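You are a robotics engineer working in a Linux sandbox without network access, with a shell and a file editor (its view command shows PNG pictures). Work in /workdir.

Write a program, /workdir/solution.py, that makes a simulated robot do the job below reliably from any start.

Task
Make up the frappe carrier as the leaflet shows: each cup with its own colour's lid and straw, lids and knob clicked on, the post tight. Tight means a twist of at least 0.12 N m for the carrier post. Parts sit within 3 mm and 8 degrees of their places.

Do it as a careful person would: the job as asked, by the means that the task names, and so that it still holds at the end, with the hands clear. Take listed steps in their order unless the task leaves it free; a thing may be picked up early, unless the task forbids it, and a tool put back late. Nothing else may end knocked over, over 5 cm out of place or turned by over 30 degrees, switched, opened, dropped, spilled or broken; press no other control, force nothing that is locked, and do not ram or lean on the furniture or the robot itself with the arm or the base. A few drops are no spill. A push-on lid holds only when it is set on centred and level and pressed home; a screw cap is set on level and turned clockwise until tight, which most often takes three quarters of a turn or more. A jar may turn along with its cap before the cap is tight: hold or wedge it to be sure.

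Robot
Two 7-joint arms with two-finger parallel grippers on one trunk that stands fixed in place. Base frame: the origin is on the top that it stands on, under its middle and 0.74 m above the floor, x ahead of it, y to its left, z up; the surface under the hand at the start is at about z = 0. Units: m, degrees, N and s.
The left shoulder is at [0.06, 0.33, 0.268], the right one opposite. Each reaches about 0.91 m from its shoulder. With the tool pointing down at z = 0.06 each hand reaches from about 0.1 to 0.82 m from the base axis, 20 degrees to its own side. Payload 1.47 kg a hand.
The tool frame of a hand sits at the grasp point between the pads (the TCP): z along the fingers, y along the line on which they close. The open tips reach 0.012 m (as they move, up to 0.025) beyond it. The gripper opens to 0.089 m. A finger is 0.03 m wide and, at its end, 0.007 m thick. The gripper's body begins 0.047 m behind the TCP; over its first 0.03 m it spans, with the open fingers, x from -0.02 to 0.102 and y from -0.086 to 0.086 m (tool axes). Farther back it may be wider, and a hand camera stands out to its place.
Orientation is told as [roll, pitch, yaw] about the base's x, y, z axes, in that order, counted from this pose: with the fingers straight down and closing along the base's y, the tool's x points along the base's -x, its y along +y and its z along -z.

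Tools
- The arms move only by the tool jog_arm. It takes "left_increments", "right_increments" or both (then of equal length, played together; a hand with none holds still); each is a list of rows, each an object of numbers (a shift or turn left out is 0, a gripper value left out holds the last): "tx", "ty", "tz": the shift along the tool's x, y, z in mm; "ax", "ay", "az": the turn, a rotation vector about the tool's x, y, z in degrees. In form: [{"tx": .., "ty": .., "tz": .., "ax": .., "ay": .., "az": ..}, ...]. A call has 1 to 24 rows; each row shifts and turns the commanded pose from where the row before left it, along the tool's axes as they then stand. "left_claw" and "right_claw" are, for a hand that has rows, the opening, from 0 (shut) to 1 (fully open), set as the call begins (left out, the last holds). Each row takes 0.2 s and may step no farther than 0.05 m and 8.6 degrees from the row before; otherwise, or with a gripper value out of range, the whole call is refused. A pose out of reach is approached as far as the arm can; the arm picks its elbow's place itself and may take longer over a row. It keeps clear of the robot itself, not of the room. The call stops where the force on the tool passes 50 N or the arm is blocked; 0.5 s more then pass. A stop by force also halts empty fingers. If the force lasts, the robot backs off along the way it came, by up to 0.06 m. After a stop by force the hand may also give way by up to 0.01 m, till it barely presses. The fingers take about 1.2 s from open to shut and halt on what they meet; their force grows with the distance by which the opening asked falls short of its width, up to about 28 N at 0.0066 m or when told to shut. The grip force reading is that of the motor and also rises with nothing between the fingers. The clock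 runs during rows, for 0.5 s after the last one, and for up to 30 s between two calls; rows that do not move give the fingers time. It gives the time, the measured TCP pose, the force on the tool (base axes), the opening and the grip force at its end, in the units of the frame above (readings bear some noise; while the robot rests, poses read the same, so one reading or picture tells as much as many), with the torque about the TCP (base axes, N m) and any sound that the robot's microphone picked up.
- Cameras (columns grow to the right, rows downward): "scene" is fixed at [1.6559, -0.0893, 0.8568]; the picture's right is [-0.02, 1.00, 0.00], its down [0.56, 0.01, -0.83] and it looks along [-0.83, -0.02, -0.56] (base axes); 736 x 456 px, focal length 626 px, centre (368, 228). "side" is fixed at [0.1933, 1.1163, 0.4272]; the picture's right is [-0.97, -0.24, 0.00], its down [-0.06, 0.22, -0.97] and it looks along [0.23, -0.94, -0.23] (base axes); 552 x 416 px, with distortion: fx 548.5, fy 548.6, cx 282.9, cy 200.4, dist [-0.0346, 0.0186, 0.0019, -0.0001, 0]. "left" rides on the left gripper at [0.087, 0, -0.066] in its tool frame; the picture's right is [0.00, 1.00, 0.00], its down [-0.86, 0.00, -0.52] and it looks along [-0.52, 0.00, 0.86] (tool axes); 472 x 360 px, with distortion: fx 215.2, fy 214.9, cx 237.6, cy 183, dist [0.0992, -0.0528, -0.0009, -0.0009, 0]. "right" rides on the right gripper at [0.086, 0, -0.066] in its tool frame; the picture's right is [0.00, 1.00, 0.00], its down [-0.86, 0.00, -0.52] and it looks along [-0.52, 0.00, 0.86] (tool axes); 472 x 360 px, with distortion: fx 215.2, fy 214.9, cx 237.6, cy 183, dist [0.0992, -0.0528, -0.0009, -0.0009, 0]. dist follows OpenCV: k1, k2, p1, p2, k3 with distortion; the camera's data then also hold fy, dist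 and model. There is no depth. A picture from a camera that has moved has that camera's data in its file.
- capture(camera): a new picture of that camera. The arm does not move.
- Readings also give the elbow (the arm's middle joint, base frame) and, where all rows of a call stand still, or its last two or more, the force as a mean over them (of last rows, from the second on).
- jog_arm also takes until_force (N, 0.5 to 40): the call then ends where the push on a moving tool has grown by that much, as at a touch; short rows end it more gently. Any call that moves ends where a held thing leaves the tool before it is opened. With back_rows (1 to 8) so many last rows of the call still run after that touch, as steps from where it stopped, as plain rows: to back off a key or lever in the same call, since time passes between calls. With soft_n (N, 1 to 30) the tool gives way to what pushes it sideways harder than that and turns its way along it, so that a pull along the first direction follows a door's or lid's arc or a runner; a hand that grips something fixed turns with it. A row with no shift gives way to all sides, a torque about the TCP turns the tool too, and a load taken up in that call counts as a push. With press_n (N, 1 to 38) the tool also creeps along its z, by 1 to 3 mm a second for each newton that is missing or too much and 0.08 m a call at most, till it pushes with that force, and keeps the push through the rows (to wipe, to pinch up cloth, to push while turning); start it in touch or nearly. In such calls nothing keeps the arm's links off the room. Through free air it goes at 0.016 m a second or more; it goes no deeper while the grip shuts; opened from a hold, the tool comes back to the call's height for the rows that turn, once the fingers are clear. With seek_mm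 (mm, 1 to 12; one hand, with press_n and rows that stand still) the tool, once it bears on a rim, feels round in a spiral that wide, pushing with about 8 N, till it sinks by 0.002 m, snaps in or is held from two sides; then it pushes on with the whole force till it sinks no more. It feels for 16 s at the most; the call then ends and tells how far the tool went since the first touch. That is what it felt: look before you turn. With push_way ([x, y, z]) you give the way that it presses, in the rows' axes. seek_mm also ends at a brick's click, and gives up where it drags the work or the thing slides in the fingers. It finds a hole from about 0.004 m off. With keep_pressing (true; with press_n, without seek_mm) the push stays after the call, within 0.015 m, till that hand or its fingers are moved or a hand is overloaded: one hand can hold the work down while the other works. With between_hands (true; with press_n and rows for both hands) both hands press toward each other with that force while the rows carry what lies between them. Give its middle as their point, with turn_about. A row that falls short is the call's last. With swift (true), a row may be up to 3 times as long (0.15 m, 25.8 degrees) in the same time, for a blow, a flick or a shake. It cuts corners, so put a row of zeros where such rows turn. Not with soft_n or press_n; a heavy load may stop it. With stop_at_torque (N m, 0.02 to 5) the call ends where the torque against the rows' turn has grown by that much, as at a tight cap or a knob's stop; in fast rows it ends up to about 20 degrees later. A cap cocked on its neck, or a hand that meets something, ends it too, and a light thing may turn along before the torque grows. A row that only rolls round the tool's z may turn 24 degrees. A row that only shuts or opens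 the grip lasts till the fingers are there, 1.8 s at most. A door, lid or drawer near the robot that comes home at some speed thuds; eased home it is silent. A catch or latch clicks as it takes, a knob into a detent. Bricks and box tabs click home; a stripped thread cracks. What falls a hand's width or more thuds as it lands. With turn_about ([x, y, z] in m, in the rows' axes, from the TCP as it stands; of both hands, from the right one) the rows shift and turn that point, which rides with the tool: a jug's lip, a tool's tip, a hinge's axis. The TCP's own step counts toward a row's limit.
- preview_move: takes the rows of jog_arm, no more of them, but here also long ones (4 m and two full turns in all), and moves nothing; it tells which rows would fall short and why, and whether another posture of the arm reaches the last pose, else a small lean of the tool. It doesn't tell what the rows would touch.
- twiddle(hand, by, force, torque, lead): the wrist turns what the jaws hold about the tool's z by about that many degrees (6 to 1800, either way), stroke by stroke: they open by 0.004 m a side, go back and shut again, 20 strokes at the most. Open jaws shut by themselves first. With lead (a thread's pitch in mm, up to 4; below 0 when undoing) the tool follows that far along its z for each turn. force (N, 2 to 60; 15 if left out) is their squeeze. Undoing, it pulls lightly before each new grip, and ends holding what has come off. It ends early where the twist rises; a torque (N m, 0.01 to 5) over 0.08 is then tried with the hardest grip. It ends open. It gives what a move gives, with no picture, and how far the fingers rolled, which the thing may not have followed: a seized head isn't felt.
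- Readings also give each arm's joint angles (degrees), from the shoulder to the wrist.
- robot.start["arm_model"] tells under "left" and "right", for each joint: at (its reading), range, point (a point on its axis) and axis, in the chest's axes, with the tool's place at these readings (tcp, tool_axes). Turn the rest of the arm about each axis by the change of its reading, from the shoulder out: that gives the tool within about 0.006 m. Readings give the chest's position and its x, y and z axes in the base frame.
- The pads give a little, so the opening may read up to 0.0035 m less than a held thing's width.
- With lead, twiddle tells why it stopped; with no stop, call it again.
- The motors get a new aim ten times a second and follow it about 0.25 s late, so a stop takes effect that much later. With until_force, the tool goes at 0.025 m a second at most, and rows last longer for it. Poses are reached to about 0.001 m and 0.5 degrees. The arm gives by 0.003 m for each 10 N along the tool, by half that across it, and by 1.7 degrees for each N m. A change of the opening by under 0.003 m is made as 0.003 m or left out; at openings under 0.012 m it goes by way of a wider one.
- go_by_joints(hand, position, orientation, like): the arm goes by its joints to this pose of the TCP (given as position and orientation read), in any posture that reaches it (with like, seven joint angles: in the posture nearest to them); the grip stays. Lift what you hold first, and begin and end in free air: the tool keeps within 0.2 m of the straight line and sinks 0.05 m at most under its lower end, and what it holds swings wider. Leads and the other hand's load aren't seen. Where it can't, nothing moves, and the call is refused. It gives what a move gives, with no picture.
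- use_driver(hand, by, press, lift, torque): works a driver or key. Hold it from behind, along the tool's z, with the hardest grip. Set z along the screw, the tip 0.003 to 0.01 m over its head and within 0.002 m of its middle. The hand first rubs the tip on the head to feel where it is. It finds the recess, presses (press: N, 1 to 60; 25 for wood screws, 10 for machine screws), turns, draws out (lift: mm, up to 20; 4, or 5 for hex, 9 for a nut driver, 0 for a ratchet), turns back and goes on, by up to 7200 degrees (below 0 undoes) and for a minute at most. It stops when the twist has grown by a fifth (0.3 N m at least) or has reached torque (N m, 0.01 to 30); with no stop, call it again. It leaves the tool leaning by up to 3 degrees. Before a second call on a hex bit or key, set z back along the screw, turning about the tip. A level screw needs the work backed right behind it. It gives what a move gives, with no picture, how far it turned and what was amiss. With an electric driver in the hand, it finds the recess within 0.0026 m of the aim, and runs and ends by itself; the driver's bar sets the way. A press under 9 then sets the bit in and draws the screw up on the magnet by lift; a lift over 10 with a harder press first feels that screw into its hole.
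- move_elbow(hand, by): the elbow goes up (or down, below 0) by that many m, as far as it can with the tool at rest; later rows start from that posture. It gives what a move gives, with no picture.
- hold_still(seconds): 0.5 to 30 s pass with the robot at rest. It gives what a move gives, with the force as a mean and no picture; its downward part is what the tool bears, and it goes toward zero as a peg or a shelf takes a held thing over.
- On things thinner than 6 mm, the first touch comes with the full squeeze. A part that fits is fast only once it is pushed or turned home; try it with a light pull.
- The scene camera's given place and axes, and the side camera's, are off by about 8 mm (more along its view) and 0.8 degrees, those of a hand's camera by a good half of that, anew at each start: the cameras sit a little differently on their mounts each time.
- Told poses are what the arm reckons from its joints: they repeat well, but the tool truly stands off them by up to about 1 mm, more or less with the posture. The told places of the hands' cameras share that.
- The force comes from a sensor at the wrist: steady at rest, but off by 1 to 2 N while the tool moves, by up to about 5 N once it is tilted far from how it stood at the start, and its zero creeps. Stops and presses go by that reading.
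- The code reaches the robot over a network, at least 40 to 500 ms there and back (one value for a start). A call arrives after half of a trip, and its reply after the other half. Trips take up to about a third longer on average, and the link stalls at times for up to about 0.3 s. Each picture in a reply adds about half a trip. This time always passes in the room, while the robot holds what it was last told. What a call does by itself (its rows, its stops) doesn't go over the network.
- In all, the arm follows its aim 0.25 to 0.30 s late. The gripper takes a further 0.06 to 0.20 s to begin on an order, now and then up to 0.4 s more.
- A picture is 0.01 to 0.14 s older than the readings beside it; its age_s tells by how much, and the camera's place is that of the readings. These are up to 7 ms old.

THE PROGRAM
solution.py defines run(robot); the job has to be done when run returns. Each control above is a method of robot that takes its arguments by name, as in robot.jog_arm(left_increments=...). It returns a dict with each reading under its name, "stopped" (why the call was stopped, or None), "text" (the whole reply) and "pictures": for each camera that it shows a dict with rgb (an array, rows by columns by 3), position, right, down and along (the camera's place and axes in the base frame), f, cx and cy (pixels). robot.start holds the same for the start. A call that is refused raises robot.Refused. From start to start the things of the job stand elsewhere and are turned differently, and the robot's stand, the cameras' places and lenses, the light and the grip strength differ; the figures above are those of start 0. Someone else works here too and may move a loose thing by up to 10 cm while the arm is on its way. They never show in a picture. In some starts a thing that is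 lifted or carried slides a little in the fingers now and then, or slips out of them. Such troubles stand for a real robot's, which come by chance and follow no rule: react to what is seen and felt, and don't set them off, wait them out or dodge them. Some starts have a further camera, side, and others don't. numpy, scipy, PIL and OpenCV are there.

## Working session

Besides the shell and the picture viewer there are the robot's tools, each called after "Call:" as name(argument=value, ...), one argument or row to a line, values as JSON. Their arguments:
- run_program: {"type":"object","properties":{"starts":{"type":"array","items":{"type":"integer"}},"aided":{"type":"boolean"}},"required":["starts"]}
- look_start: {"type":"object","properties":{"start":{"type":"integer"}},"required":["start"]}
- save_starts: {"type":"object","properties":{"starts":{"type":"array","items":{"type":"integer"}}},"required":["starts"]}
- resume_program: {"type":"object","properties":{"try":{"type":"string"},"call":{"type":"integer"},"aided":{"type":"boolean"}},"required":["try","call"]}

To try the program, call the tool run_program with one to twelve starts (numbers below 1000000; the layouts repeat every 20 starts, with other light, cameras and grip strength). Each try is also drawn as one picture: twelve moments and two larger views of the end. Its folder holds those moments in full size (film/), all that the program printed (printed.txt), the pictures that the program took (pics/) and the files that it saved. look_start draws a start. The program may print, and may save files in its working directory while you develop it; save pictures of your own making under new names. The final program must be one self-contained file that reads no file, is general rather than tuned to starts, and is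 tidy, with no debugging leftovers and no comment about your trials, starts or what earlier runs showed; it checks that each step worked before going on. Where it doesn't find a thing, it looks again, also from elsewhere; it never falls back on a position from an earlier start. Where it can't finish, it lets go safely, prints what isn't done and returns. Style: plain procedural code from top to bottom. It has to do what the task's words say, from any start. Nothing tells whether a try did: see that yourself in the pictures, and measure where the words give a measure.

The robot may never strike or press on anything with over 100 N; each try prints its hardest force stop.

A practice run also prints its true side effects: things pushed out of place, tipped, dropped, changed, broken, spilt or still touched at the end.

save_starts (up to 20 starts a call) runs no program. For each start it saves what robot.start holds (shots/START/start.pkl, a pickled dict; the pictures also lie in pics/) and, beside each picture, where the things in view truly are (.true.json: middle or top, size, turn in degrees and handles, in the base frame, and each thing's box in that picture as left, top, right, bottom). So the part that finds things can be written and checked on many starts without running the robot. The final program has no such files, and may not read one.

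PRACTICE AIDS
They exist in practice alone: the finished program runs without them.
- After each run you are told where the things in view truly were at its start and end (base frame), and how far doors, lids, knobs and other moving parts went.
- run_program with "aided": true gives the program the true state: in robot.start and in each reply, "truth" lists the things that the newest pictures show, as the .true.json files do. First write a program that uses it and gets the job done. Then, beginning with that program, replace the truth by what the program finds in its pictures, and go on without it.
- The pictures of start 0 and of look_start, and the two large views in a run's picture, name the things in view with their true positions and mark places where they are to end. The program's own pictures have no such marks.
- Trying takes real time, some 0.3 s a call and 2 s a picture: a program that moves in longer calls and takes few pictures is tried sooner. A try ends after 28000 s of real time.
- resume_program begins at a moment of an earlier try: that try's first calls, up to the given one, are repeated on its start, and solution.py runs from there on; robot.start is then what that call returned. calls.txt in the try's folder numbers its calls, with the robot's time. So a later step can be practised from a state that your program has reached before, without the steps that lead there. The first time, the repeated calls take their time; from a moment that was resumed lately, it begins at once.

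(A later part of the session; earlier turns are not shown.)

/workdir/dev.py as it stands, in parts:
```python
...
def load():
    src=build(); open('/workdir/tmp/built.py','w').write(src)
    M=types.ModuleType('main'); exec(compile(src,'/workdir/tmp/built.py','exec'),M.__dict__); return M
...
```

```bash
cd /workdir && cat src/b_see.py
```

```text
# ---------------------------------------------------------------- pictures

def make_view(hand, picture, tool, gap):
    """An undistorted picture with its field of edge directions and the pose that it was taken from."""
    lens = np.array([[picture['f'], 0, picture['cx']], [0, picture.get('fy', picture['f']), picture['cy']], [0, 0, 1]])
    rows, columns = picture['rgb'].shape[:2]
    u, v = cv2.initUndistortRectifyMap(lens, np.array(picture.get('dist', np.zeros(5)), float), None, lens,
                                       (columns, rows), cv2.CV_32FC1)
    image = cv2.remap(picture['rgb'].astype(np.float32), u, v, cv2.INTER_CUBIC, borderMode=cv2.BORDER_REPLICATE)
    image = cv2.GaussianBlur(image, (0, 0), 0.7)
    du, dv = cv2.Sobel(image, -1, 1, 0) / 8, cv2.Sobel(image, -1, 0, 1) / 8
    uu, vv, uv = (du * du).sum(2), (dv * dv).sum(2), (du * dv).sum(2)
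    edges = cv2.GaussianBlur(np.stack([uu - vv, 2 * uv], 2) / (uu + vv + 40)[..., None], (0, 0), 0.7)
    return dict(hand=hand, image=image, edges=edges, tool=tool, gap=gap, load=[], lens=lens,
                valid=(u > 2) & (v > 2) & (u < columns - 3) & (v < rows - 3), eye=np.array(picture['position'], float),
                axes=np.stack([picture['right'], picture['down'], picture['along']], 1))


def camera(view):
    """The camera's place and axes, corrected for how it sits on its mount."""
    mount = state['mount'][view['hand']]
    return view['eye'] + view['axes'] @ mount[:3], view['axes'] @ turned(mount[3:])


def project(view, points, tangents=None):
    """Pixels of points; with tangents, also the unit normals of the curves there."""
    eye, axes = (part.astype(np.float32) for part in camera(view))
    local = (np.asarray(points, np.float32) - eye) @ axes
    flat = local[..., :2] / np.maximum(local[..., 2:], 0.005)
    pixels = flat * np.diag(view['lens'])[:2].astype(np.float32) + view['lens'][:2, 2].astype(np.float32)
    if tangents is None:
        return pixels
    along = tangents @ axes
    along = along[..., :2] - flat * along[..., 2:]
    return pixels, unit(np.stack([along[..., 1], -along[..., 0]], -1))


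def sample(image, pixels, outside=0):
    return cv2.remap(image, np.ascontiguousarray(pixels, np.float32), None, cv2.INTER_LINEAR, borderValue=outside)


def cover(view, thing):
    """For each pixel, the height below which this thing is hidden by the others or by the fingers."""
    pieces = [piece for other in parts() if other is not thing and not other['held'] for piece in slices(other)]
    pieces += [slab_corners(name) for name in ('carrier', 'rack') if things[name]['p'] is not None and name != thing['kind']]
    pieces.sort(key=lambda piece: piece[:, 2].mean())
    heights = np.full(view['valid'].shape, -0.1, np.float32)
    for piece in pieces:
        fill(heights, project(view, piece), piece[:, 2].mean() - 0.002)
    for piece in view['load'] if not thing['held'] else []:
        fill(heights, project(view, piece), 9)
    for other in parts():  # A part can't be told from what looks like it, whichever is in front.
        same_colour = thing['kind'] == 'straw' and thing['held'] and other['colour'] == thing['colour']
        both_pale = thing['kind'] in ('pot', 'post') and other['kind'] in ('pot', 'post', 'tin') and not thing['held']
        if other is not thing and not other['held'] and (same_colour or both_pale):
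            fill(heights, project(view, slices(other).reshape(-1, 3)), 9)
    for low, high in finger_boxes(view['gap']) if view['tool'] else []:
        corners = np.stack(np.meshgrid(*zip(low, high)), -1).reshape(-1, 3)
        if thing['held']:  # The pads' faces lie behind it.
            corners[:, 1] += np.sign(corners[:, 1]) * (0.002 + 0.15 * view['gap'] * (corners[:, 0] < 0))
        fill(heights, project(view, view['tool'][0] + corners @ view['tool'][1].T), 9)
    heights[~view['valid']] = 9
    return cv2.dilate(heights, np.ones((5, 5), np.uint8))


# ---------------------------------------------------------------- models of what the camera sees

@functools.lru_cache(None)
def solid_model(kind, count):
    """About count points on the rings and sides of a part, then a few on its faces for their paint.

    Columns: radius, height, angle, side (for points of a silhouette line), weight, and the normals of two faces.
    """
    shape, rows, paints = SHAPES[kind], [], []
    steps = np.diff(shape, axis=0)
    normals = unit(np.column_stack([steps[:, 1], -steps[:, 0]]))
    lengths = np.minimum(steps[:, 1], 14 * shape[:, 0].max())
    spacing = (2 * np.pi * shape[:, 0].sum() + 2 * lengths.sum()) / count
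    for k in range(1, len(shape) - 1):
        n = max(2, round(2 * np.pi * shape[k, 0] / spacing))
        rows += [[*shape[k], (i + 0.5) * 2 * np.pi / n, 0, PROFILES[kind][k][2], *normals[k - 1], *normals[k]] for i in range(n)]
    for k in np.flatnonzero(steps[:, 1] > 0.003):
        n = max(1, round(lengths[k] / spacing))
        rows += [[*(shape[k] + steps[k] * (i + 0.5) / n), 0, side, 1, *normals[k], *normals[k]] for i in range(n) for side in (1, -1)]
    for k, row in enumerate(PROFILES[kind]):
        spots = [(0.35, 0.3), (0.5, -0.3), (0.65, 0), (0.8, 0)] if k < len(steps) and steps[k, 1] else [(0.45, 0.8), (0.45, 2.9), (0.45, 5)]
        for share, angle in (spots if row[3] else []):
            rows.append([*(shape[k] + steps[k] * share), angle, 0, 1, *normals[k], *normals[k]])
            paints.append(row[3])
    return np.array(rows, np.float32), np.array(paints)


@functools.lru_cache(None)
def flat_model(kind, count):
    """Points and tangents on the edges of a flat thing in its own frame, then points for its paints."""
    if kind == 'leaflet':
        lines = [[(-0.2, s), (0.2, s)] for s in (0.0, 0.095, 0.182, 0.267, 0.297)]
        lines += [[(u, 0.095 if abs(u) == 0.1 else 0), (u, 0.267)] for u in (-0.21, -0.1, 0, 0.1, 0.21)]
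        lines = [on_leaflet(*np.transpose(line)) for line in lines]
        spots = [(on_leaflet(u, 0.045), 'grey') for u in (-0.18, -0.025, 0.02, 0.18)]
        spots += [(on_leaflet(u, s), 'grey') for u, s in ((-0.18, 0.15), (-0.08, 0.24), (0.02, 0.22), (0.08, 0.22), (0.17, 0.28))]
        spots += [(on_leaflet(u, s), 'ink') for u, s in ((-0.15, 0.215), (-0.05, 0.12), (-0.108, 0.04), (0.07, 0.045), (0.13, 0.045))]
        spots += [((u, -0.015, 0), 'wood') for u in (-0.18, -0.06, 0.06, 0.18)]
    else:
        x, y, z = SLABS[kind]
        lines = [[(x - 0.015, y, z), (0.015 - x, y, z)], [(-x, y - 0.015, z), (-x, 0.015 - y, z)]]
        lines = [np.array(line) * [sign, sign, 1] for line in lines for sign in (1, -1)]
        spots = [((sign * u, sign * v, z), paint) for sign in (1, -1) for beyond, paint in ((-0.012, 'grey'), (0.012, 'wood'))
                 for share in (-0.75, -0.4, 0, 0.4, 0.75) for u, v in ((x + beyond, share * y), (share * x, y + beyond))]
    wells = WELLS if kind == 'carrier' else []
    if kind == 'carrier':
        spots = [((u, v, z), 'wood') for u in (-0.083, 0, 0.083) for v in (-0.07, 0.07)]
        spots += [((u + d, v, WELL_FLOOR + 0.002), colour) for colour, (u, v) in CUP_WELLS.items() for d in (-0.006, 0.006)]
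    spacing = (sum(np.linalg.norm(b - a) for a, b in lines) + sum(2 * np.pi * radius for _, radius in wells)) / count
    rows = []
    for a, b in lines:
        n = max(1, round(np.linalg.norm(b - a) / spacing))
        rows += [[*(a + (b - a) * (i + 0.5) / n), *unit(b - a)] for i in range(n)]
    for (u, v), radius in wells:
        n = max(2, round(2 * np.pi * radius / spacing))
        rows += [[*([u, v, z] + radius * spoke), *np.cross(spoke, UP)] for spoke in level(np.arange(n) * 2 * np.pi / n)]
    rows += [[*spot, 1, 0, 0] for spot, _ in spots]
    return np.array(rows, np.float32), np.array([paint for _, paint in spots])


def outline(kind, p, a, eye, count):
    """Model points, tangents and weights (0 where unseen) for many poses, and the paints of the last points."""
    p, a = p.astype(np.float32), a.astype(np.float32)
    if kind not in SHAPES:
        rows, paints = flat_model(kind, count)
        axes = np.stack([a, np.cross(UP, a), np.broadcast_to(UP, a.shape)], 1).astype(np.float32)
        return p[:, None] + rows[:, :3] @ axes, rows[:, 3:] @ axes, np.ones((len(p), len(rows)), np.float32), paints
    rows, paints = solid_model(kind, count)
    r, z, angle, side, plain, r1, z1, r2, z2 = rows.T
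    sight = eye.astype(np.float32) - p
    high = np.sum(sight * a, 1, keepdims=True)
    toward = sight - high * a
    far = np.linalg.norm(toward, axis=1, keepdims=True) + 1e-6
    axes = np.stack([toward / far, np.cross(a, toward / far), a], 1)
    graze = (r - z1 * (high - z) / np.maximum(r1, 1e-6)) / far
    cos = np.where(side != 0, np.clip(graze, -1, 1), np.cos(angle))
    sin = np.where(side != 0, side * np.sqrt(1 - cos * cos), np.sin(angle))
    facing, next_facing = (nr * (far * cos - r) + nz * (high - z) for nr, nz in ((r1, z1), (r2, z2)))
    first, second = facing > 0, next_facing > 0
    weight = np.where(side != 0, np.abs(graze) < 1, np.where(first & second, plain, first | second))
    weight[:, -len(paints):] *= np.clip(2.5 * facing[:, -len(paints):] / np.hypot(far, high) - 0.25, 0, 1)
    for radius, height in SHAPES[kind][1:-1].astype(np.float32):
        share = (height - z) / (high - z + 1e-7)
        beside = (r * cos * (1 - share) + share * far) ** 2 + (r * sin * (1 - share)) ** 2
        weight = weight * ~((share > 1e-4) & (share < 1) & (beside < (radius - 2e-4) ** 2))
    points = np.stack([r * cos, r * sin, z + 0 * cos], 2)
    tangents = np.where(side[:, None] != 0, np.stack([-z1 * cos, -z1 * sin, r1 + 0 * cos], 2), np.stack([-sin, cos, 0 * cos], 2))
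    return p[:, None] + points @ axes, tangents @ axes, weight.astype(np.float32), paints


def has_paint(view, pixels, name, shade=1):
    """From 0 to 1, how well the colours at these pixels agree with a paint; shade is how much darker they may be."""
    if name == 'steel':  # It mirrors the mat or the table.
        return np.maximum(has_paint(view, pixels, 'grey', shade), has_paint(view, pixels, 'wood', shade / 2))
    colours = (sample(view['image'], pixels) + 8) / (state['white'][view['hand']] + 8)
    values = cv2.cvtColor(colours.astype(np.float32), cv2.COLOR_RGB2HSV)
    values[..., 0] = (values[..., 0] + 60) % 360 - 60
    low, high = np.transpose(PAINTS[name])
    return np.clip(1 + np.minimum(values - low * (1, 1, shade), high - values) / (5, 0.08, 0.15 * shade), 0, 1).prod(-1)


def rate(thing, p, a, views, covers, count):
    """How well poses of a thing agree with the pictures (up to 1), and how many pictures' worth of it is in sight."""
    edge, sight, paint = np.zeros(len(p)), np.zeros(len(p)), {}
    for view, hidden in zip(views, covers):
        pixels, margin = (project(view, p + a * size(thing)[1] / 2), 100) if thing['kind'] in SHAPES else (project(view, p), 2000)
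        near = np.flatnonzero(np.all((pixels > -margin) & (pixels < np.add(hidden.shape[::-1], margin)), 1))
        for chunk in np.array_split(near, len(near) * count // 100000 + 1) if len(near) else []:
            points, tangents, weight, paints = outline(thing['kind'], p[chunk], a[chunk], camera(view)[0], count)
            pixels, normals = project(view, points, tangents)
            shown = weight * (sample(hidden, pixels, 9) < points[..., 2])
            n = points.shape[1] - len(paints)
            field, u, v = sample(view['edges'], pixels[:, :n]), normals[:, :n, 0], normals[:, :n, 1]
            share = shown[:, :n] / (weight[:, :n].sum(1, keepdims=True) + 1e-6)
            edge[chunk] += np.sum(share * (field[..., 0] * (u * u - v * v) + field[..., 1] * 2 * u * v), 1)
            sight[chunk] += share.sum(1)
            shade = 0.45 if np.linalg.norm(p[chunk] - view['eye'], axis=1).mean() < 0.21 else 1
            for name in set(paints):
                columns = n + np.flatnonzero(paints == name)
                colour = thing['colour'] if name == 'own' else name
                unsure = colour not in COLOURS and (thing['held'] or thing['placed'])  # It mirrors what is round it.
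                agrees = 1 if unsure else has_paint(view, pixels[:, columns], colour, shade)
                if name == 'white':  # A label is that bright only while it faces up.
                    agrees = np.maximum(agrees, a[chunk, 2:] < 0.7)
                totals = paint.setdefault(name, np.zeros((2, len(p))))
                totals[:, chunk] += np.sum(shown[:, columns] * agrees, 1), shown[:, columns].sum(1)
    doubt = sum(np.log(0.05 + 0.95 * good / (every + 1e-6)) * every / (every + 0.5) for good, every in paint.values())
    judged = sum(every / (every + 0.5) for _, every in paint.values())
    return np.exp((doubt - 0.02) / (judged + 0.03)) * (0.25 + 0.75 * edge / (sight + 0.02)), sight


def match(thing, views):
    """How well the thing's present pose agrees with the pictures, and how much of it they show."""
    score, sight = rate(thing, thing['p'][None], thing['a'][None], views, [cover(view, thing) for view in views], 100)
    return score[0], sight[0]


def coloured_spots(thing, views, covers, spots, floor, heights):
    """The spots over which the part's colour shows at one of these heights above the floor."""
    rows = np.resize(spots, (len(spots) // 1000 + 1, 1000, 2))
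    points = np.concatenate([np.dstack([rows, height_at(floor, rows) + height]) for height in heights])
    good, every = 0, 0
    for view, hidden in zip(views, covers):
        pixels = project(view, points)
        shown = sample(hidden, pixels, 9) < points[..., 2]
        good, every = good + shown * has_paint(view, pixels, thing['colour']), every + shown
    share = (good / (every + 0.5)).reshape(len(heights), -1).max(0)[:len(spots)]
    return spots[share >= 0.4 * share.max()]


def search(thing, views, spots, tipped=False, axes=None):
    """The best pose of a resting thing, evolved from first guesses with its middle over these spots."""
    covers, solid, floors = [cover(view, thing) for view in views], thing['kind'] in SHAPES, (relief(thing, 3), relief(thing))

    def any_axes(n):
        if not solid:
            return level(random.uniform(0, 2 * np.pi, n))
        lean = np.radians(random.choice([0, 20, 20, 40, 55, 70, 85, 85, 85, 90, 90, 105, 140, 180], n) * tipped)[:, None]
        return np.cos(lean) * UP + np.sin(lean) * level(random.uniform(0, 2 * np.pi, n))

    if solid:
        spots = coloured_spots(thing, views, covers, spots, floors[1], (0.005, 0.022, 0.047, 0.07) if tipped else (size(thing)[1] * 0.6,))
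        spots = np.tile(spots, (np.clip(8000 // len(spots), 1, 200) if tipped else 1, 1))
    free = [1, 1, 0] if not solid else [tipped] * 3
    xy, axes = spots, any_axes(len(spots)) if axes is None else np.broadcast_to(axes, (len(spots), 3))
    stages = [(150, 1.0), (60, 0.8), (30, 0.6), (12, 0.4), (6, 0.25), (3, 0.15), (1, 0)] if any(free) else [(30, 0.6), (6, 0.3), (1, 0)]
    for stage, (keep, spread) in enumerate(stages):
        low, p = (np.concatenate([rest(thing, xy[i:i + 5000], axes[i:i + 5000], floor) for i in range(0, len(xy), 5000)]) for floor in floors)
        propped = p[:, 2] > low[:, 2] + 0.001
        p[:, 2] = np.where(random.random(len(p)) < 0.5, low[:, 2], p[:, 2]) if not stage else np.clip(z, low[:, 2], p[:, 2])
        scores, sight = rate(thing, p, axes, views, covers, (70 if stage else 30) * (1 if solid else 2))
        if tipped and stage:
            scores *= np.where(would_tip(thing, xy, axes, floors[1]), np.where(propped, 0.95, 0.8), 1)
        if thing['kind'] in ('post', 'straw'):  # It can't stand on its head.
            scores *= axes[:, 2] > -0.8
        order = np.argsort(-scores * sight / (sight + 0.3))[:5000]
        if keep == 1:
            return scores[order[0]] * min(1, sight[order[0]] / 0.4), p[order[0]], axes[order[0]]
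        cells = np.round(np.column_stack([xy[order] / 0.01, axes[order] * 2]) / spread)
        best = order[np.sort(np.unique(cells, axis=0, return_index=True)[1])[:keep]]
        brood = max(12, 400 // keep)
        noise = random.normal(size=(len(best) * brood, 6)) * spread * random.uniform(0.2, 1.5, (len(best) * brood, 1))
        noise[::brood] = 0
        xy = np.repeat(xy[best], brood, 0) + noise[:, :2] * (0.005 if solid else 0.012)
        z = np.repeat(p[best, 2], brood) + noise[:, 2] * 0.008
        axes = unit(np.repeat(axes[best], brood, 0) + noise[:, 3:] * free * (0.2 if solid else 0.08))
        if tipped and spread > 0.5:
            axes[1::3] = any_axes(len(axes[1::3]))


def edge_offsets(thing, view, hidden, reach):
    """How far the picture's edges lie from the outline (pixels), their weights, and how a shift of each point changes that."""
    eye, axes = camera(view)
    points, tangents, weight, paints = outline(thing['kind'], thing['p'][None], thing['a'][None], eye, 200 if thing['kind'] in SHAPES else 400)
    points, tangents, weight = (values[0, :-len(paints)] for values in (points, tangents, weight))
    pixels, normals = project(view, points, tangents)
    steps = np.arange(-reach - 1, reach + 1.01, 0.5)
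    strip = sample(view['image'], pixels[:, None] + steps[:, None] * normals[:, None])
    change, steps = strip[:, 2:] - strip[:, :-2], steps[2:-2]
    # The carrier's top is brighter and redder than its wells, its sides and the mat.
    strength = np.maximum(0, change @ [0.9, 0.3, -0.2]) if thing['kind'] == 'carrier' else np.linalg.norm(change, axis=2)
    before, here, after = strength[:, :-2], strength[:, 1:-1], strength[:, 2:]
    peaks = here * (here >= before) * (here >= after)
    best = np.arange(len(points)), np.argmax(np.sqrt(peaks) * np.exp(-0.8 * (steps / reach) ** 2), 1)
    offsets = steps[best[1]] + 0.25 * (before - after)[best] / np.minimum((before - 2 * here + after)[best], -1e-6)
    weight = weight * (sample(hidden, pixels[None], 9)[0] < points[:, 2]) * np.clip((peaks[best] - 3) / 9, 0, 1)
    local = (points - eye) @ axes
    depth = np.maximum(local[:, 2:], 0.005)
    slope = np.column_stack([normals, -np.sum(normals * local[:, :2] / depth, 1)]) * view['lens'][0, 0] / depth
    return points, offsets * (weight > 0), weight, slope @ axes.T


def fit(thing, views, play, reaches=(3, 2, 1.5, 1.5), axes=np.eye(3), pivot=None, mount=False):
    """Pulls the thing's outline onto the edges in the pictures; with mount, the camera's seat is fitted too.

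    play is how far the thing may be off: along the axes, then round them (radians) about the pivot.
    A part may also look a little thicker or thinner than it is.
    """
    pivot = thing['p'] if pivot is None else pivot
    stiffness = 1 / np.r_[play, 3e-4 if thing['kind'] in SHAPES else 1e-6, [0.008] * 3 + [0.01] * 3 if mount else []] ** 2
    moved = np.r_[np.zeros(7), state['mount'][views[0]['hand']] if mount else []]
    for reach in reaches:
        rows, offsets, weights = [], [], []
        for view in views:
            points, offset, weight, slope = edge_offsets(thing, view, cover(view, thing), reach)
            eye, seat = camera(view)
            outward = unit(np.cross(np.cross(thing['a'], points - thing['p']), thing['a']))
            columns = [slope @ axes, np.cross(points - pivot, slope) @ axes, np.sum(slope * outward, 1, keepdims=True)]
            rows.append(np.hstack(columns + ([-slope @ seat, -np.cross(points - eye, slope) @ seat] if mount else [])))
            offsets.append(offset)
            weights.append(weight)
        rows, offsets, weights = np.vstack(rows), np.concatenate(offsets), np.concatenate(weights)
        step, moved[6] = np.zeros(len(moved)), 0
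        for width in (reach, reach / 2, reach / 3, reach / 3):
            weighted = rows.T * 0.5 * weights / (1 + ((offsets - rows @ step) / width) ** 2)
            step = np.linalg.solve(weighted @ rows + np.diag(stiffness), weighted @ offsets - stiffness * moved)
        moved += step
        turn = turned(axes @ step[3:6])
        thing['p'], thing['a'] = pivot + axes @ step[:3] + turn @ (thing['p'] - pivot), turn @ thing['a']
        pivot = pivot + axes @ step[:3]
        if mount:
            state['mount'][views[0]['hand']] = moved[7:].copy()


def spots_round(centre, radius, step):
    grid = np.mgrid[-radius:radius:step, -radius:radius:step].reshape(2, -1).T
    return centre[:2] + grid[np.linalg.norm(grid, axis=1) <= radius]


def list_things():
    things.clear()
    names = [(kind, kind, 'grey') for kind in ('carrier', 'mat', 'leaflet', 'rack')]
    names += [(f'{colour} {kind}', kind, colour) for kind in ('cup', 'lid', 'straw') for colour in COLOURS]
    names += [('sugar tin', 'tin', 'pink'), ('coffee tin', 'tin', 'brown'), ('knob', 'knob', 'brown'), ('post', 'post', 'steel')]
    names += [(f'milk pot {n}', 'pot', 'grey') for n in range(1, 5)]
    for name, kind, colour in names:
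        things[name] = dict(name=name, kind=kind, colour=colour, p=None, a=UP, held=None, placed=False,
                            score=0, moved=0, studied=0, faint=False, tries=0)


def balance(views):
    """Takes the bare mat in these pictures of one camera as its neutral colour."""
    mat = things['mat']
    points = mat['p'] + random.uniform([-1, -1, 1], [1, 1, 1], (1, 800, 3)) * SLABS['mat'] @ frame(mat).T
    colours = [sample(view['image'], project(view, points))[sample(cover(view, mat), project(view, points), 9) < 0] for view in views]
    state['white'][views[0]['hand']] = np.median(np.concatenate(colours), 0)


def find(thing, views, spots, sure=0.75):
    """The score and the best pose of a part over these spots; standing is tried first, and preferred."""
    best = search(thing, views, spots)
    for where in (spots_round(best[1], 0.016, 0.004), spots[::2]):
        if best[0] < sure:
            other = search(thing, views, where, True)
            best = other if other[0] > best[0] + 0.03 and tilt(other[2]) > 6 else best
    return best
```

```bash
cd /workdir && cat wrap.py && cat mk.py && cat ed.py && cat tmp/nw2.py && cat tmp/p2.py && cat fake.py && cat tmp/e4.py && cat env.sh && cat L K
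```

```text
# dev wrapper: runs the built program with logging (not part of the final program)
import os
os.environ['OMP_NUM_THREADS']=os.environ['OPENBLAS_NUM_THREADS']='1'
import copy,sys,time,pickle,traceback,types,builtins
sys.path.insert(0,'/workdir')
import numpy as np, cv2
cv2.setNumThreads(1)
import dev
def make(src):
    M=types.ModuleType('main'); open('built.py','w').write(src); exec(compile(src,'built.py','exec'),M.__dict__); return M
def run_logged(robot,src,entry=None,drop=0,MOST=1,CAP=2300):
    rng=np.random.default_rng()
    M=make(src); TX=open('texts.txt','w',buffering=1); SN=[]; M.log=lambda *a: log(*a); F=open('log.txt','w',buffering=1); D={'depth':0,'truth':[],'n':0,'t0':time.time(),'view':None}
    def log(*a): print(f"{D['n']:4d} {M.state.get('reply',{}).get('clock',0):6.1f}"+' '*D['depth'],*a,file=F)
    def short(x):
        if isinstance(x,dict): return x.get('name') or 'v%s'%x.get('number')
        if isinstance(x,np.ndarray): return str(x.round(4).tolist()) if x.size<=3 else '..'
        if isinstance(x,(tuple,list)): return '('+','.join(short(y) for y in x[:4])+')'
        if isinstance(x,(float,np.floating)): return '%.4f'%x
        return str(x)
    class R:
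        start=robot.start; Refused=robot.Refused
        def __getattr__(s,name):
            def f(**k):
                h=M.state.get('hand'); rows=k.get(str(h)+'_increments') or []; t=M.load() if rows else None
                if t and len(rows)>=6 and 'until_force' not in k and D.get('in_travel') and t.get('injected',0)<MOST and rng.random()<drop:
                    t['injected']=t.get('injected',0)+1; i=int(rng.integers(1,len(rows)-2))
                    robot.jog_arm(**{h+'_increments':rows[:i]})
                    robot.jog_arm(**{h+'_increments':rows[i:i+3],h+'_claw':min(1,(t['width']+0.012)/0.089)}); D['n']+=2
                    k={h+'_increments':[{}],h+'_claw':0}; log('INJECT',t['name'])
                try: r=getattr(robot,name)(**k)
                finally: D['n']+=1
                if name=='capture': D['truth']=r.get('truth',[]) or []; return r
                TX.write('%d %s\n'%(D['n'],' | '.join(l for l in r['text'].split('\n') if not l.startswith(('left_','right_','chest','clock')))))
                h=M.state['hand']; rows=k.get(h+'_increments')
                log('>',name,len(rows) if rows else '',{a:round(b,2) for a,b in k.items() if isinstance(b,(int,float))} or '',r[h+'_position'],r[h+'_orientation'],'gap',r[h+'_finger_gap'],'F',r[h+'_contact_force'],'q',[round(x) for x in r[h+'_joint angles']],r.get('heard') or '',('STOP '+r['stopped']) if r['stopped'] else '')
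                return r
            return f
    def err(t):
        if t['p'] is None or t['kind'] not in M.SHAPES: return ''
        q=dev.true_for(M,t,D['truth']) if D['truth'] else None
        o=f"p {t['p'].round(4)} tilt {M.tilt(t['a']):.1f}"
        if t.get('held'): o+=f" held {(t['held'][0]*1000).round(1)} {np.degrees(np.arctan2(-t['held'][1][0],-t['held'][1][2])):.1f}"
        return o+(f" ERR {((M.middle(t)-q['centre'])*1000).round(1)} true tilt {q['tilt']}" if q else '')
    def wrap(name,pic=False):
        g=getattr(M,name)
        def f(*a,**k):
            if name not in QUIET: log(name,*[short(x) for x in a[:2]])
            if pic or name=='look_at': pre=copy.deepcopy((M.things,M.state['mount'],M.state['white'],M.state['fixtures']))
            D['depth']+=1; t0=time.process_time()
            try: r=g(*a,**k)
            finally: D['depth']-=1
            t=a[0] if a and isinstance(a[0],dict) and 'kind' in a[0] else None; extra=''
            if name=='look': D['view']=r; D['vn']=D['n']; D['k']=D.get('k',0)+1; return r
            if pic and D['view'] is not None and D['view']['tool']:
                v=D['view']; c=t or M.things['carrier']
                if c['p'] is not None: extra='m %.2f/%.1f v%d'%(*M.match(c,[v]),v['number'])
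                if name=='measure_carrier': extra+=f" c {c['p'][:2].round(4)} {np.degrees(np.arctan2(c['a'][1],c['a'][0])):.2f}"
                SN.append(dict(what=name,name=c['name'],n=D['vn'],k=D['k'],number=v['number'],hand=v['hand'],tool=v['tool'],gap=v['gap'],pre=pre,truth=D['truth'])); pickle.dump(SN,open('snaps.pkl','wb'))
                cv2.imwrite('v%03d.jpg'%v['number'],dev.draw(M,v,M.things.values(),2),[1,88])
            log('=',name,short(r),t['name'] if t else '',err(t) if t else '',extra,'cpu %.1f'%(time.process_time()-t0) if time.process_time()-t0>2 else '')
            if name=='survey':
                log('mount',{h:(m*1000).round(1).tolist() for h,m in M.state['mount'].items()},M.state['white'])
                try: D['truth']=D['all']
                except KeyError: pass
                for x in M.things.values(): log('  ',x['name'],'%.2f'%x.get('score',0),err(x) or short((x['p'],x['a'])))
            if name in('survey','bring') or name=='plan' and r is None:
                keep={k:v for k,v in M.state.items() if k not in('robot','views','reply')}
                pickle.dump((M.things,keep),open('state_%d.pkl'%D['n'],'wb'))
                if name=='bring': log('CHECKPOINT',D['n'],t['name'])
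            return r
        setattr(M,name,f)
    QUIET={'look','adopt','measure_grip','measure_carrier','plan','measure_seat','sits','locate','find'}
    for n in 'survey seek take plan set_down line_up lower feel_for_seat press press_knob sits calibrate give_up tighten put_in recover bring adopt look look_at find look_over go_ready drag'.split():
        if hasattr(M,n): wrap(n)
    for n in 'locate measure_grip measure_carrier measure_seat study'.split(): wrap(n,True)
    tr=M.travel
    def travel(*a,**k):
        D['in_travel']=1
        try: return tr(*a,**k)
        finally: D['in_travel']=0
    M.travel=travel
    br=M.bring; tk=M.take
    class Abort(Exception): pass
    def take(t):
        if drop and (M.state['reply']['clock']-D['t_part']>380 or D['noway']>=2): raise Abort
        try: return tk(t)
        except RuntimeError as e:
            D['noway']+='no way' in str(e) or 'nowhere' in str(e); raise
    M.take=take
    def bring(t):
        D['t_part']=M.state['reply']['clock']; D['noway']=0; below=M.seat_of(t)
        if drop and D['t_part']>CAP: raise RuntimeError('dev time cap')
        try:
            if not(below and below.get('failed')): br(t)
        except Abort: pass
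        if not t['placed'] and drop:
            log('FAILED',t['name']); builtins.print('FAILED',t['name']); t['placed']=t['failed']=True
            if t['p'] is None: t['p'],t['a']=np.array([-0.2,0.7,0]),M.UP
    M.bring=bring
    D['all']=robot.start.get('truth') or []
    def pr(*a):
        log('PRINT',*a)
        if not drop or 'slipped' not in a[0]: builtins.print(*a)
    M.print=pr
    try: (entry or (lambda M,r:M.run(r)))(M,R())
    except Exception: log(traceback.format_exc()); builtins.print(traceback.format_exc()[-600:])
    import resource; log('END cpu %.0f real %.0f rss %.0f'%(time.process_time(),time.time()-D['t0'],resource.getrusage(0).ru_maxrss/1000))
import sys; sys.path.insert(0,'/workdir')
import dev
src=dev.build(); compile(src,'x','exec')
if sys.argv[1:]==['final']: open('/workdir/solution.py','w').write(src)
else:
    extra='entry=None; drop=0\n'+(open(sys.argv[1]).read() if sys.argv[1:] else '')
    open('/workdir/solution.py','w').write("import sys\nsys.path.insert(0,'/workdir')\nimport wrap\nSRC="+repr(src)+"\n"+extra+"def run(robot):\n    wrap.run_logged(robot,SRC,entry,drop)\n")
def sub(f,a,b,n=1):
    f='/workdir/src/'+{'a':'a_kit','b':'b_see','c':'c_arm','d':'d_look','e':'e_job'}[f]+'.py' if len(f)==1 else f
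    s=open(f).read(); assert s.count(a)==n,(f,a,s.count(a)); open(f,'w').write(s.replace(a,b))
def func(f,name,new):
    import re
    f='/workdir/src/'+{'a':'a_kit','b':'b_see','c':'c_arm','d':'d_look','e':'e_job'}[f]+'.py'
    s=open(f).read(); m=re.search(r'^def %s\(.*?(?=\n\n\n|\Z)'%name,s,re.S|re.M); assert m,name
    tail=s[m.end():]; new=new.strip('\n')
    open(f,'w').write(s[:m.start()]+(new+(tail or '\n') if new else tail.lstrip('\n')))
from fake import *
M=load()
def get(run,name,n):
    th,st=pickle.load(open(f'/workdir/runs/{run}/state_{n}.pkl','rb')); M.things.clear(); M.things.update(th); M.state.update(st); upgrade(M)
    r=Fake(int(run.split('start')[1])%20); M.state.update(robot=r,reply=r.start,hand='right',views=[]); return M.things[name]
if __name__=='__main__':
  for run,name,n in pickle.load(open('tmp/nw.pkl','rb')):
    t=get(run,name,n); maps=M.obstacles(t); feet,axes,w,gaps,own,fit=M.holds(t['kind'])
    P,R=M.tool_poses(t['p'],t['a'],feet,axes); G=np.repeat(gaps,24); down=R[:,2,2]<0.04; tip=np.zeros(len(P),bool); body=tip.copy()
    for g in np.unique(gaps):
        c=np.flatnonzero((G==g)&down); a,b=M.hand_points(round(float(g),3))
        tip[c]=M.headroom(maps[2],M.carried(a,P[c],R[c]))>-0.001; body[c]=M.headroom(maps[8],M.carried(b,P[c],R[c]))>0.005
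    ok=np.flatnonzero(tip&body); o=''
    for h in ('right','left'):
        M.state['hand']=h
        if len(ok): j,easy,pts=M.postures(P[ok],R[ok]); o+=f" {h[0]} ik {easy.sum()} arm {(easy&(M.arm_headroom(M.obstacles(t),pts)>0)).sum()}"
    M.state['hand']='right'; here=M.hold_costs(t,t['p'],t['a'],maps)[0]
    print(run[9:],name,'barred',len(M.state['barred']),'tips',tip.sum(),'body',body.sum(),'both',len(ok),o,'| here',np.isfinite(here).sum(),'spots',np.round(M.free_spots(t,maps),2).tolist(),'stops',len(M.resting_poses(t,maps)),'mast %.2f'%np.linalg.norm(t['p'][:2]),'sh %.2f'%np.linalg.norm((t['p']-M.shoulder())[:2]))
# plan chains from random resting poses
from fake import *
import copy
M=load(); rng=np.random.default_rng(int(sys.argv[1]))
LIE={'post':90,'knob':68,'pot':83,'tin':89,'cup':87.5,'straw':90}
def chain(t):
    o=''
    for k in range(6):
        for M.state['hand'] in ('right','left') if np.linalg.norm((t['p']-M.shoulder('right'))[:2])>0.6 else ('right',):
            w=M.plan(t)
            if w: break
        if not w: return o+' FAIL'
        p,R,wd,gap,stop=w; a=t['a']@R; h=((p+R[:,2]*0.017-t['p'])@t['a'])
        o+=f" {'L'*(M.state['hand']=='left')}t{M.tilt(-R[:,2]):.0f}/{np.degrees(np.arctan2(-a[0],-a[2])):.0f}@{h*1000:.0f}{'n'*int(gap<wd+.01)}"
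        if not stop: return o
        t['p'],t['a']=stop[:2]; ax=M.leaning(stop[2],np.arctan2(stop[1][1],stop[1][0]))
        t['p'],t['a']=M.rest(t,M.middle(t)[None,:2],ax[None],M.relief(t))[0],ax; o+=f" >{M.tilt(stop[1]):.0f}"
    return o+' LOOP'
def stage(s,name):
    load_state(M,f'012_start{s}'); r=Fake(s%20); M.state.update(robot=r,reply=r.start,hand='right',count=0,views=[],barred=[])
    for kind in M.SHAPES:
        for t in [t for t in M.things.values() if t['kind']==kind]:
            if t['name']==name: return t
            t['p'],t['a'],t['placed']=M.goal(t)[0],M.UP,True
if __name__=='__main__':
  for name in sys.argv[2:]:
    for s in (21,23,24,25,26,27,33):
      for lean in ([180] if 'lid' in name else [LIE[name.split()[-1] if 'pot' not in name else 'pot']]+[180]*(name!='post' and 'straw' not in name)):
        t=stage(s,name); u=rng.uniform(0.1,1); xy=(t['p']*(1-u)+M.goal(t)[0]*u)[:2]+rng.normal(size=2)*0.03
        for _ in range(200):
            a=M.leaning(lean,rng.uniform(0,7)); p=M.rest(t,xy[None],a[None],M.height_map(t))[0]
            low=(M.slices(dict(t,p=p,a=a)).reshape(-1,3)[:,2]).min()
            if low<0.03 and not M.would_tip(t,xy[None],a[None],M.height_map(t))[0]: break
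            xy=xy+rng.normal(size=2)*0.01
        t['p'],t['a']=p,a; t0=time.time(); print(name,s,lean,p.round(3),'low %.3f'%low,chain(t),'%.0fs'%(time.time()-t0),flush=True)
# kinematic stand-in for offline planning tests
from dev import *
class Fake:
    class Refused(Exception): pass
    def __init__(s,n): s.start=start(n)
def setup(M,s):
    import os
    r=Fake(s)
    if os.path.exists(f'/workdir/tmp/su{s}.pkl'):
        th,st=pickle.load(open(f'/workdir/tmp/su{s}.pkl','rb')); M.things.clear(); M.things.update(th); M.state.update(st)
        M.state.update(fixtures=list(M.STAND)); T=truth(s)
        for t in M.things.values():
            if t['kind'] in('straw','tin','knob'):
                q=true_for(M,t,T); t['a']=M.UP; t['p']=np.array(q['centre'])-[0,0,M.size(t)[1]/2]
        P=np.array([t['p'] for t in M.things.values() if t['kind']=='straw'])*[1,1,0]; M.things['rack'].update(p=P.mean(0),a=M.unit(P[1]-P[3]))
    else: load_state(M,f'010_start{s}')
    M.state.update(robot=r,reply=r.start,hand='right',count=0,views=[],barred=[])
def plan_all(M):
    o=''
    for kind in ('post','knob','pot','tin','cup','lid','straw'):
        for t in [t for t in M.things.values() if t['kind']==kind and not t.get('placed')]:
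            o+=f" | {t['name'][0]}{kind}"
            for k in range(5):
                if t['p'] is None: o+=' NONE'; break
                for M.state['hand'] in ('right','left'):
                    w=M.plan(t)
                    if w: break
                if not w: o+=' FAIL'; break
                p,R,w,stop=w
                a=t['a']@R; o+=f" {'L'*(M.state['hand']=='left')}t{M.tilt(-R[:,2]):.0f}/{np.degrees(np.arctan2(-a[0],-a[2])):.0f}"
                if not stop: break
                t['p'],t['a']=stop; o+=f" >{t['p'][:2].round(2)}{M.tilt(t['a']):.0f}"
            t['p'],t['a'],t['placed']=M.goal(t)[0],M.UP,True
    return o
if __name__=='__main__':
    M=load()
    for s in map(int,sys.argv[1:]):
        setup(M,s); t0=time.time()
        if s==13: M.things['leaflet'].update(p=np.array([0.5052,-0.409,0]),a=M.level(2.4392))
        print(s,plan_all(M),round(time.time()-t0),flush=True)
drop=0.5
export OMP_NUM_THREADS=1 OPENBLAS_NUM_THREADS=1 PYTHONPATH=/workdir:$PYTHONPATH
#!/bin/bash
# L run from to : compact log
awk -v a=${2:-0} -v b=${3:-99999} '$1+0>=a && $1+0<=b' /workdir/runs/$1/log.txt | grep -v "= adopt\|= find" | sed -e 's/(right hand)//; s/; the commanded.*//; s/the force on the tool //; s/changed by as much as was asked/touch/; s/stopped in //; s/right_claw/claw/; s/jog_arm/j/; s/until_force/uf/; s/true tilt/tt/; s/, /,/g; s/  */ /g; s/ q \[[^]]*\]//' | cut -c1-${W:-190}
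#!/bin/bash
# K run from to : only results
W=400 ./L $1 $2 $3 | grep -v "look_at\|> j\|> move\|> go_by\| = measure_carrier\|= recover\|= line_up\|= put_in\|= seek\|= give_up\|^[0-9 .]*\(study\|take\|recover\|line_up\|put_in\|lower\|feel_for_seat\|seek\|give_up\) \?[a-z 0-9]*$\|= take None\|= lower\|= set_down" | sed -e 's/ cpu .*//; s/^ *\([0-9]*\) [0-9.]* /\1 /; s/milk //g; s/\(0\.[0-9][0-9][0-9]\)[0-9]/\1/g; s/measure_/m_/; s/ \]/]/g; s/\[ /[/g' | cut -c1-${W:-170}
```

```bash
cd /workdir && . ./env.sh && cp -r src tmp/src_ctx9 && cat dev.py && python3 -c "
import pickle
print(pickle.load(open('tmp/nw.pkl','rb')))" && cat tmp/nw3.py && cat tmp/nw.py
```

```text
import sys,glob,pickle,time,types,json
sys.path.insert(0,'/workdir')
import numpy as np, cv2
from tools import sheet,truth,start
np.set_printoptions(precision=4,suppress=True,linewidth=200)
def build():
    return ''.join(open(f).read() for f in sorted(glob.glob('/workdir/src/[a-z]_*.py')))
def load():
    src=build(); open('/workdir/tmp/built.py','w').write(src)
    M=types.ModuleType('main'); exec(compile(src,'/workdir/tmp/built.py','exec'),M.__dict__); return M
def tool_of(M,pic):
    C=np.stack([pic['right'],pic['down'],pic['along']],1)
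    s,c=np.sin(np.radians(31)),np.cos(np.radians(31))
    Ct=np.array([[0,1,0],[-c,0,-s],[-s,0,c]]).T
    R=C@Ct.T
    return np.array(pic['position'])-R@[0.086,0,-0.066],R
def survey_views(M,run):
    return [M.make_view(h,r['pictures'][h],tool_of(M,r['pictures'][h]) if h!='scene' else None,0.0887) for h,r in pickle.load(open(f'/workdir/runs/{run}/log.pkl','rb')) if h!='left']
def draw(M,view,ths,sc=2,cov=None):
    o=cv2.resize(np.clip(view['image'][:,:,::-1]*1.2,0,255).astype(np.uint8),None,fx=sc,fy=sc,interpolation=cv2.INTER_CUBIC)
    for t in ths:
        if t['p'] is None or t['kind']=='rack': continue
        X,T,w,paints=M.outline(t['kind'],t['p'][None],t['a'][None],M.camera(view)[0],120 if t['kind'] in M.SHAPES else 300)
        uv=M.project(view,X); hid=M.sample(M.cover(view,t),uv,9)[0]<X[0,:,2]
        for (x,y),k,h in zip(uv[0,:-len(paints)],w[0],hid):
            if k>0 and abs(x)<2000 and abs(y)<2000: cv2.circle(o,(int(round((x+0.5)*sc-0.5)),int(round((y+0.5)*sc-0.5))),1 if sc>2 else 0,(0,255,0) if h else (255,0,255),-1)
    if cov is not None:
        m=cv2.resize((M.cover(view,cov)>5).astype(np.uint8),None,fx=sc,fy=sc); o[cv2.morphologyEx(m,cv2.MORPH_GRADIENT,np.ones((2,2)))>0]=(0,255,255)
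    return o
def true_for(M,t,T):
    key={'cup':t['colour']+' frappe cup','straw':t['colour']+' drinking straw','pot':'milk portion pot','tin':t['name'],'knob':'carrying knob','post':'carrier post'}.get(t['kind'])
    c=[x for x in T if x['name']==key]
    if not c or t['p'] is None: return None
    return min(c,key=lambda x:np.linalg.norm(x['centre']-M.middle(t)))
def pic_of(run,n,hand='right'):
    from PIL import Image
    import os
    f=sorted([x for x in glob.glob(f'/workdir/runs/{run}/pics/*.png') if not os.path.basename(x).startswith('000')],key=lambda x:int(os.path.basename(x).split('_')[0]))[n-1]
    d=json.load(open(f[:-3]+'json')); d['rgb']=np.array(Image.open(f).convert('RGB')); return d
def snaps(run): return pickle.load(open(f'/workdir/runs/{run}/snaps.pkl','rb'))
def restore(M,run,s):
    import copy
    th,mount,white,fx=copy.deepcopy(s['pre']); M.things.clear(); M.things.update(th); M.state.update(mount=mount,white=white,fixtures=fx,hand=s['hand'])
    upgrade(M)
    v=M.make_view(s['hand'],pic_of(run,s.get('k',s['number']),s['hand']),s['tool'],s['gap']); v['number']=s['number']
    for t in M.parts():
        if t.get('held'): v['load']=M.slices(t)
    return v
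def all_views(M,run,upto=99):
    import os
    n=len([x for x in glob.glob(f'/workdir/runs/{run}/pics/*.png') if not os.path.basename(x).startswith('000')]); out=[]
    for k in range(2,min(n,upto)+1):
        p=pic_of(run,k)
        if p['rgb'].shape[1]!=472: continue
        v=M.make_view('right',p,tool_of(M,p),0.0887); v['number']=k; out.append(v)
    return out
def load_state(M,run,which=0):
    f=sorted(glob.glob(f'/workdir/runs/{run}/state_*.pkl'),key=lambda x:int(x.split('_')[-1][:-4]))[which]
    th,st=pickle.load(open(f,'rb')); M.things.clear(); M.things.update(th); M.state.update(st); upgrade(M)
def upgrade(M):
    for t in M.things.values():
        for k,v in dict(held=None,placed=False,score=0,moved=0,studied=0,faint=False,tries=0).items(): t.setdefault(k,v)
        if t['kind']=='post': t['colour']='steel'
        if t['kind']=='pot': t.setdefault('well',M.POT_WELLS[int(t['name'][-1])-1])
[('014_start12', 'post', 137), ('014_start12', 'milk pot 4', 403), ('014_start12', 'sugar tin', 494), ('014_start17', 'milk pot 2', 255), ('014_start18', 'milk pot 3', 218), ('014_start19', 'milk pot 4', 523), ('014_start19', 'green lid', 963), ('014_start28', 'post', 97), ('014_start28', 'milk pot 3', 235), ('014_start28', 'coffee tin', 458), ('014_start28', 'yellow cup', 579), ('014_start30', 'milk pot 3', 377), ('014_start31', 'milk pot 2', 304), ('014_start31', 'milk pot 3', 362)]
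sys_path=__import__('sys').path.insert(0,'/workdir/tmp')
from nw2 import *
for run,name,n in [('014_start17','milk pot 2',255),('014_start28','milk pot 3',235),('014_start19','green lid',963),('014_start28','post',97)]:
    t=get(run,name,n); maps=M.obstacles(t); feet,axes,w,gaps,own,fit=M.holds(t['kind']); lean=np.degrees(np.arctan2(-axes[:,0],-axes[:,2])).round()
    here=M.hold_costs(t,t['p'],t['a'],maps)[0]; on=M.hold_costs(t,M.goal(t)[0],M.UP,maps,fit)[0]
    print(run,name,'goal',M.goal(t)[0],'onward',sorted(set(lean[np.isfinite(on)])),'here',sorted(set(lean[np.isfinite(here)])))
    print('  near goal',[(o['name'],M.middle(o).round(3),o['placed']) for o in M.parts() if np.linalg.norm((M.middle(o)-M.goal(t)[0])[:2])<0.05])
    if t['kind']!='pot':
      for p,a,s in M.resting_poses(t,maps):
        c=M.hold_costs(t,p,a,maps)[0]; print('   ',p.round(2),M.tilt(a).round(),np.degrees(np.arctan2(a[1],a[0])).round(),[int(x) for x in sorted(set(lean[np.isfinite(c)]))])
# list of plan-None cases (first of each part) -> tmp/nw.pkl
from fake import *
import re
out=[]
for d in sorted(glob.glob(f'runs/{sys.argv[1]}_*')):
    seen={}
    for l in open(d+'/log.txt'):
        m=re.match(r'\s*(\d+).*= plan None (.*?) p \[',l)
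        if m: seen.setdefault(m[2],[]).append(int(m[1]))
    fails=set(re.findall(r'PRINT (.*?): there is no way',open(d+'/log.txt').read()))
    for name,ns in seen.items():
        if name in fails: out.append((d[5:],name,ns[-1]))
pickle.dump(out,open('tmp/nw.pkl','wb')); M=load(); ims=[]
for run,name,n in out:
    S=[s for s in snaps(run) if s['name']==name and s['what']=='study' and s['n']<=n][-1]
    th,st=pickle.load(open(f'runs/{run}/state_{n}.pkl','rb')); M.things.clear(); M.things.update(th); M.state.update(st); t=M.things[name]
    v=M.make_view(S['hand'],pic_of(run,S['k']),S['tool'],S['gap']); o=draw(M,v,[t],2); c=(M.project(v,M.middle(t)[None])[0]*2).astype(int)
    o=cv2.copyMakeBorder(o,300,300,300,300,0); c=np.clip(c,0,[944,720]); o=cv2.resize(o[c[1]+50:c[1]+550,c[0]+50:c[0]+550],(360,360),interpolation=cv2.INTER_AREA)
    cv2.putText(o,f'{run[9:]} {name} {n}',(3,16),0,0.55,(0,255,255),2); ims.append(o); print(run,name,n,t['p'],M.tilt(t['a']).round())
while len(ims)%4: ims.append(ims[0]*0)
cv2.imwrite('tmp/o.png',np.vstack([np.hstack(ims[i:i+4]) for i in range(0,len(ims),4)]))
```

```bash
cd /workdir && . ./env.sh && time python3 tmp/nw2.py
```

```text
12 post barred 11 tips 0 body 299 both 0  | here 0 spots [[0.7, -0.37], [0.32, -0.19], [0.38, 0.05]] stops 11 mast 0.72 sh 0.72
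12 milk pot 4 barred 11 tips 272 body 81 both 0  | here 0 spots [[0.36, 0.17], [0.18, -0.05], [0.32, -0.19]] stops 60 mast 0.35 sh 0.51
12 sugar tin barred 11 tips 0 body 107 both 0  | here 0 spots [[0.32, -0.19], [0.2, -0.07], [0.36, 0.17]] stops 20 mast 0.34 sh 0.37
17 milk pot 2 barred 0 tips 160 body 357 both 46  r ik 30 arm 30 l ik 4 arm 4 | here 26 spots [[0.58, -0.31], [0.3, -0.25], [0.22, -0.17]] stops 60 mast 0.53 sh 0.45
18 milk pot 3 barred 0 tips 24 body 0 both 0  | here 0 spots [[0.25, 0.23], [0.31, 0.05], [0.27, -0.21]] stops 60 mast 0.26 sh 0.49
19 milk pot 4 barred 0 tips 1970 body 95 both 86  r ik 0 arm 0 l ik 40 arm 40 | here 0 spots [[0.23, 0.23], [0.19, -0.13], [0.37, 0.11]] stops 60 mast 0.17 sh 0.41
19 green lid barred 0 tips 1408 body 728 both 716  r ik 493 arm 489 l ik 4 arm 0 | here 40 spots [[0.57, -0.31], [0.71, -0.31], [0.23, 0.23]] stops 42 mast 0.65 sh 0.53
28 post barred 0 tips 82 body 662 both 47  r ik 7 arm 7 l ik 46 arm 32 | here 7 spots [[0.3, -0.25], [0.22, -0.17], [0.24, 0.15]] stops 3 mast 0.28 sh 0.27
28 milk pot 3 barred 0 tips 774 body 419 both 229  r ik 122 arm 122 l ik 136 arm 134 | here 78 spots [[0.3, -0.25], [0.24, 0.15], [0.12, -0.11]] stops 60 mast 0.18 sh 0.24
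28 coffee tin barred 0 tips 28 body 2 both 0  | here 0 spots [[0.36, 0.09], [0.32, -0.01], [0.3, -0.25]] stops 19 mast 0.30 sh 0.46
28 yellow cup barred 0 tips 426 body 24 both 10  r ik 0 arm 0 l ik 0 arm 0 | here 0 spots [[0.66, -0.29], [0.32, -0.27], [0.4, -0.35]] stops 16 mast 0.57 sh 0.40
30 milk pot 3 barred 0 tips 1770 body 0 both 0  | here 0 spots [[0.23, 0.21], [0.33, 0.07], [0.31, 0.27]] stops 60 mast 0.21 sh 0.49
31 milk pot 2 barred 0 tips 38 body 7 both 0  | here 0 spots [[0.54, -0.33], [0.28, -0.23], [0.36, -0.31]] stops 60 mast 0.51 sh 0.42
31 milk pot 3 barred 0 tips 0 body 578 both 0  | here 0 spots [[0.3, 0.11], [0.56, -0.35], [0.28, -0.23]] stops 60 mast 0.52 sh 0.54
real	0m16.071s
user	0m15.413s
sys	0m0.962s
```

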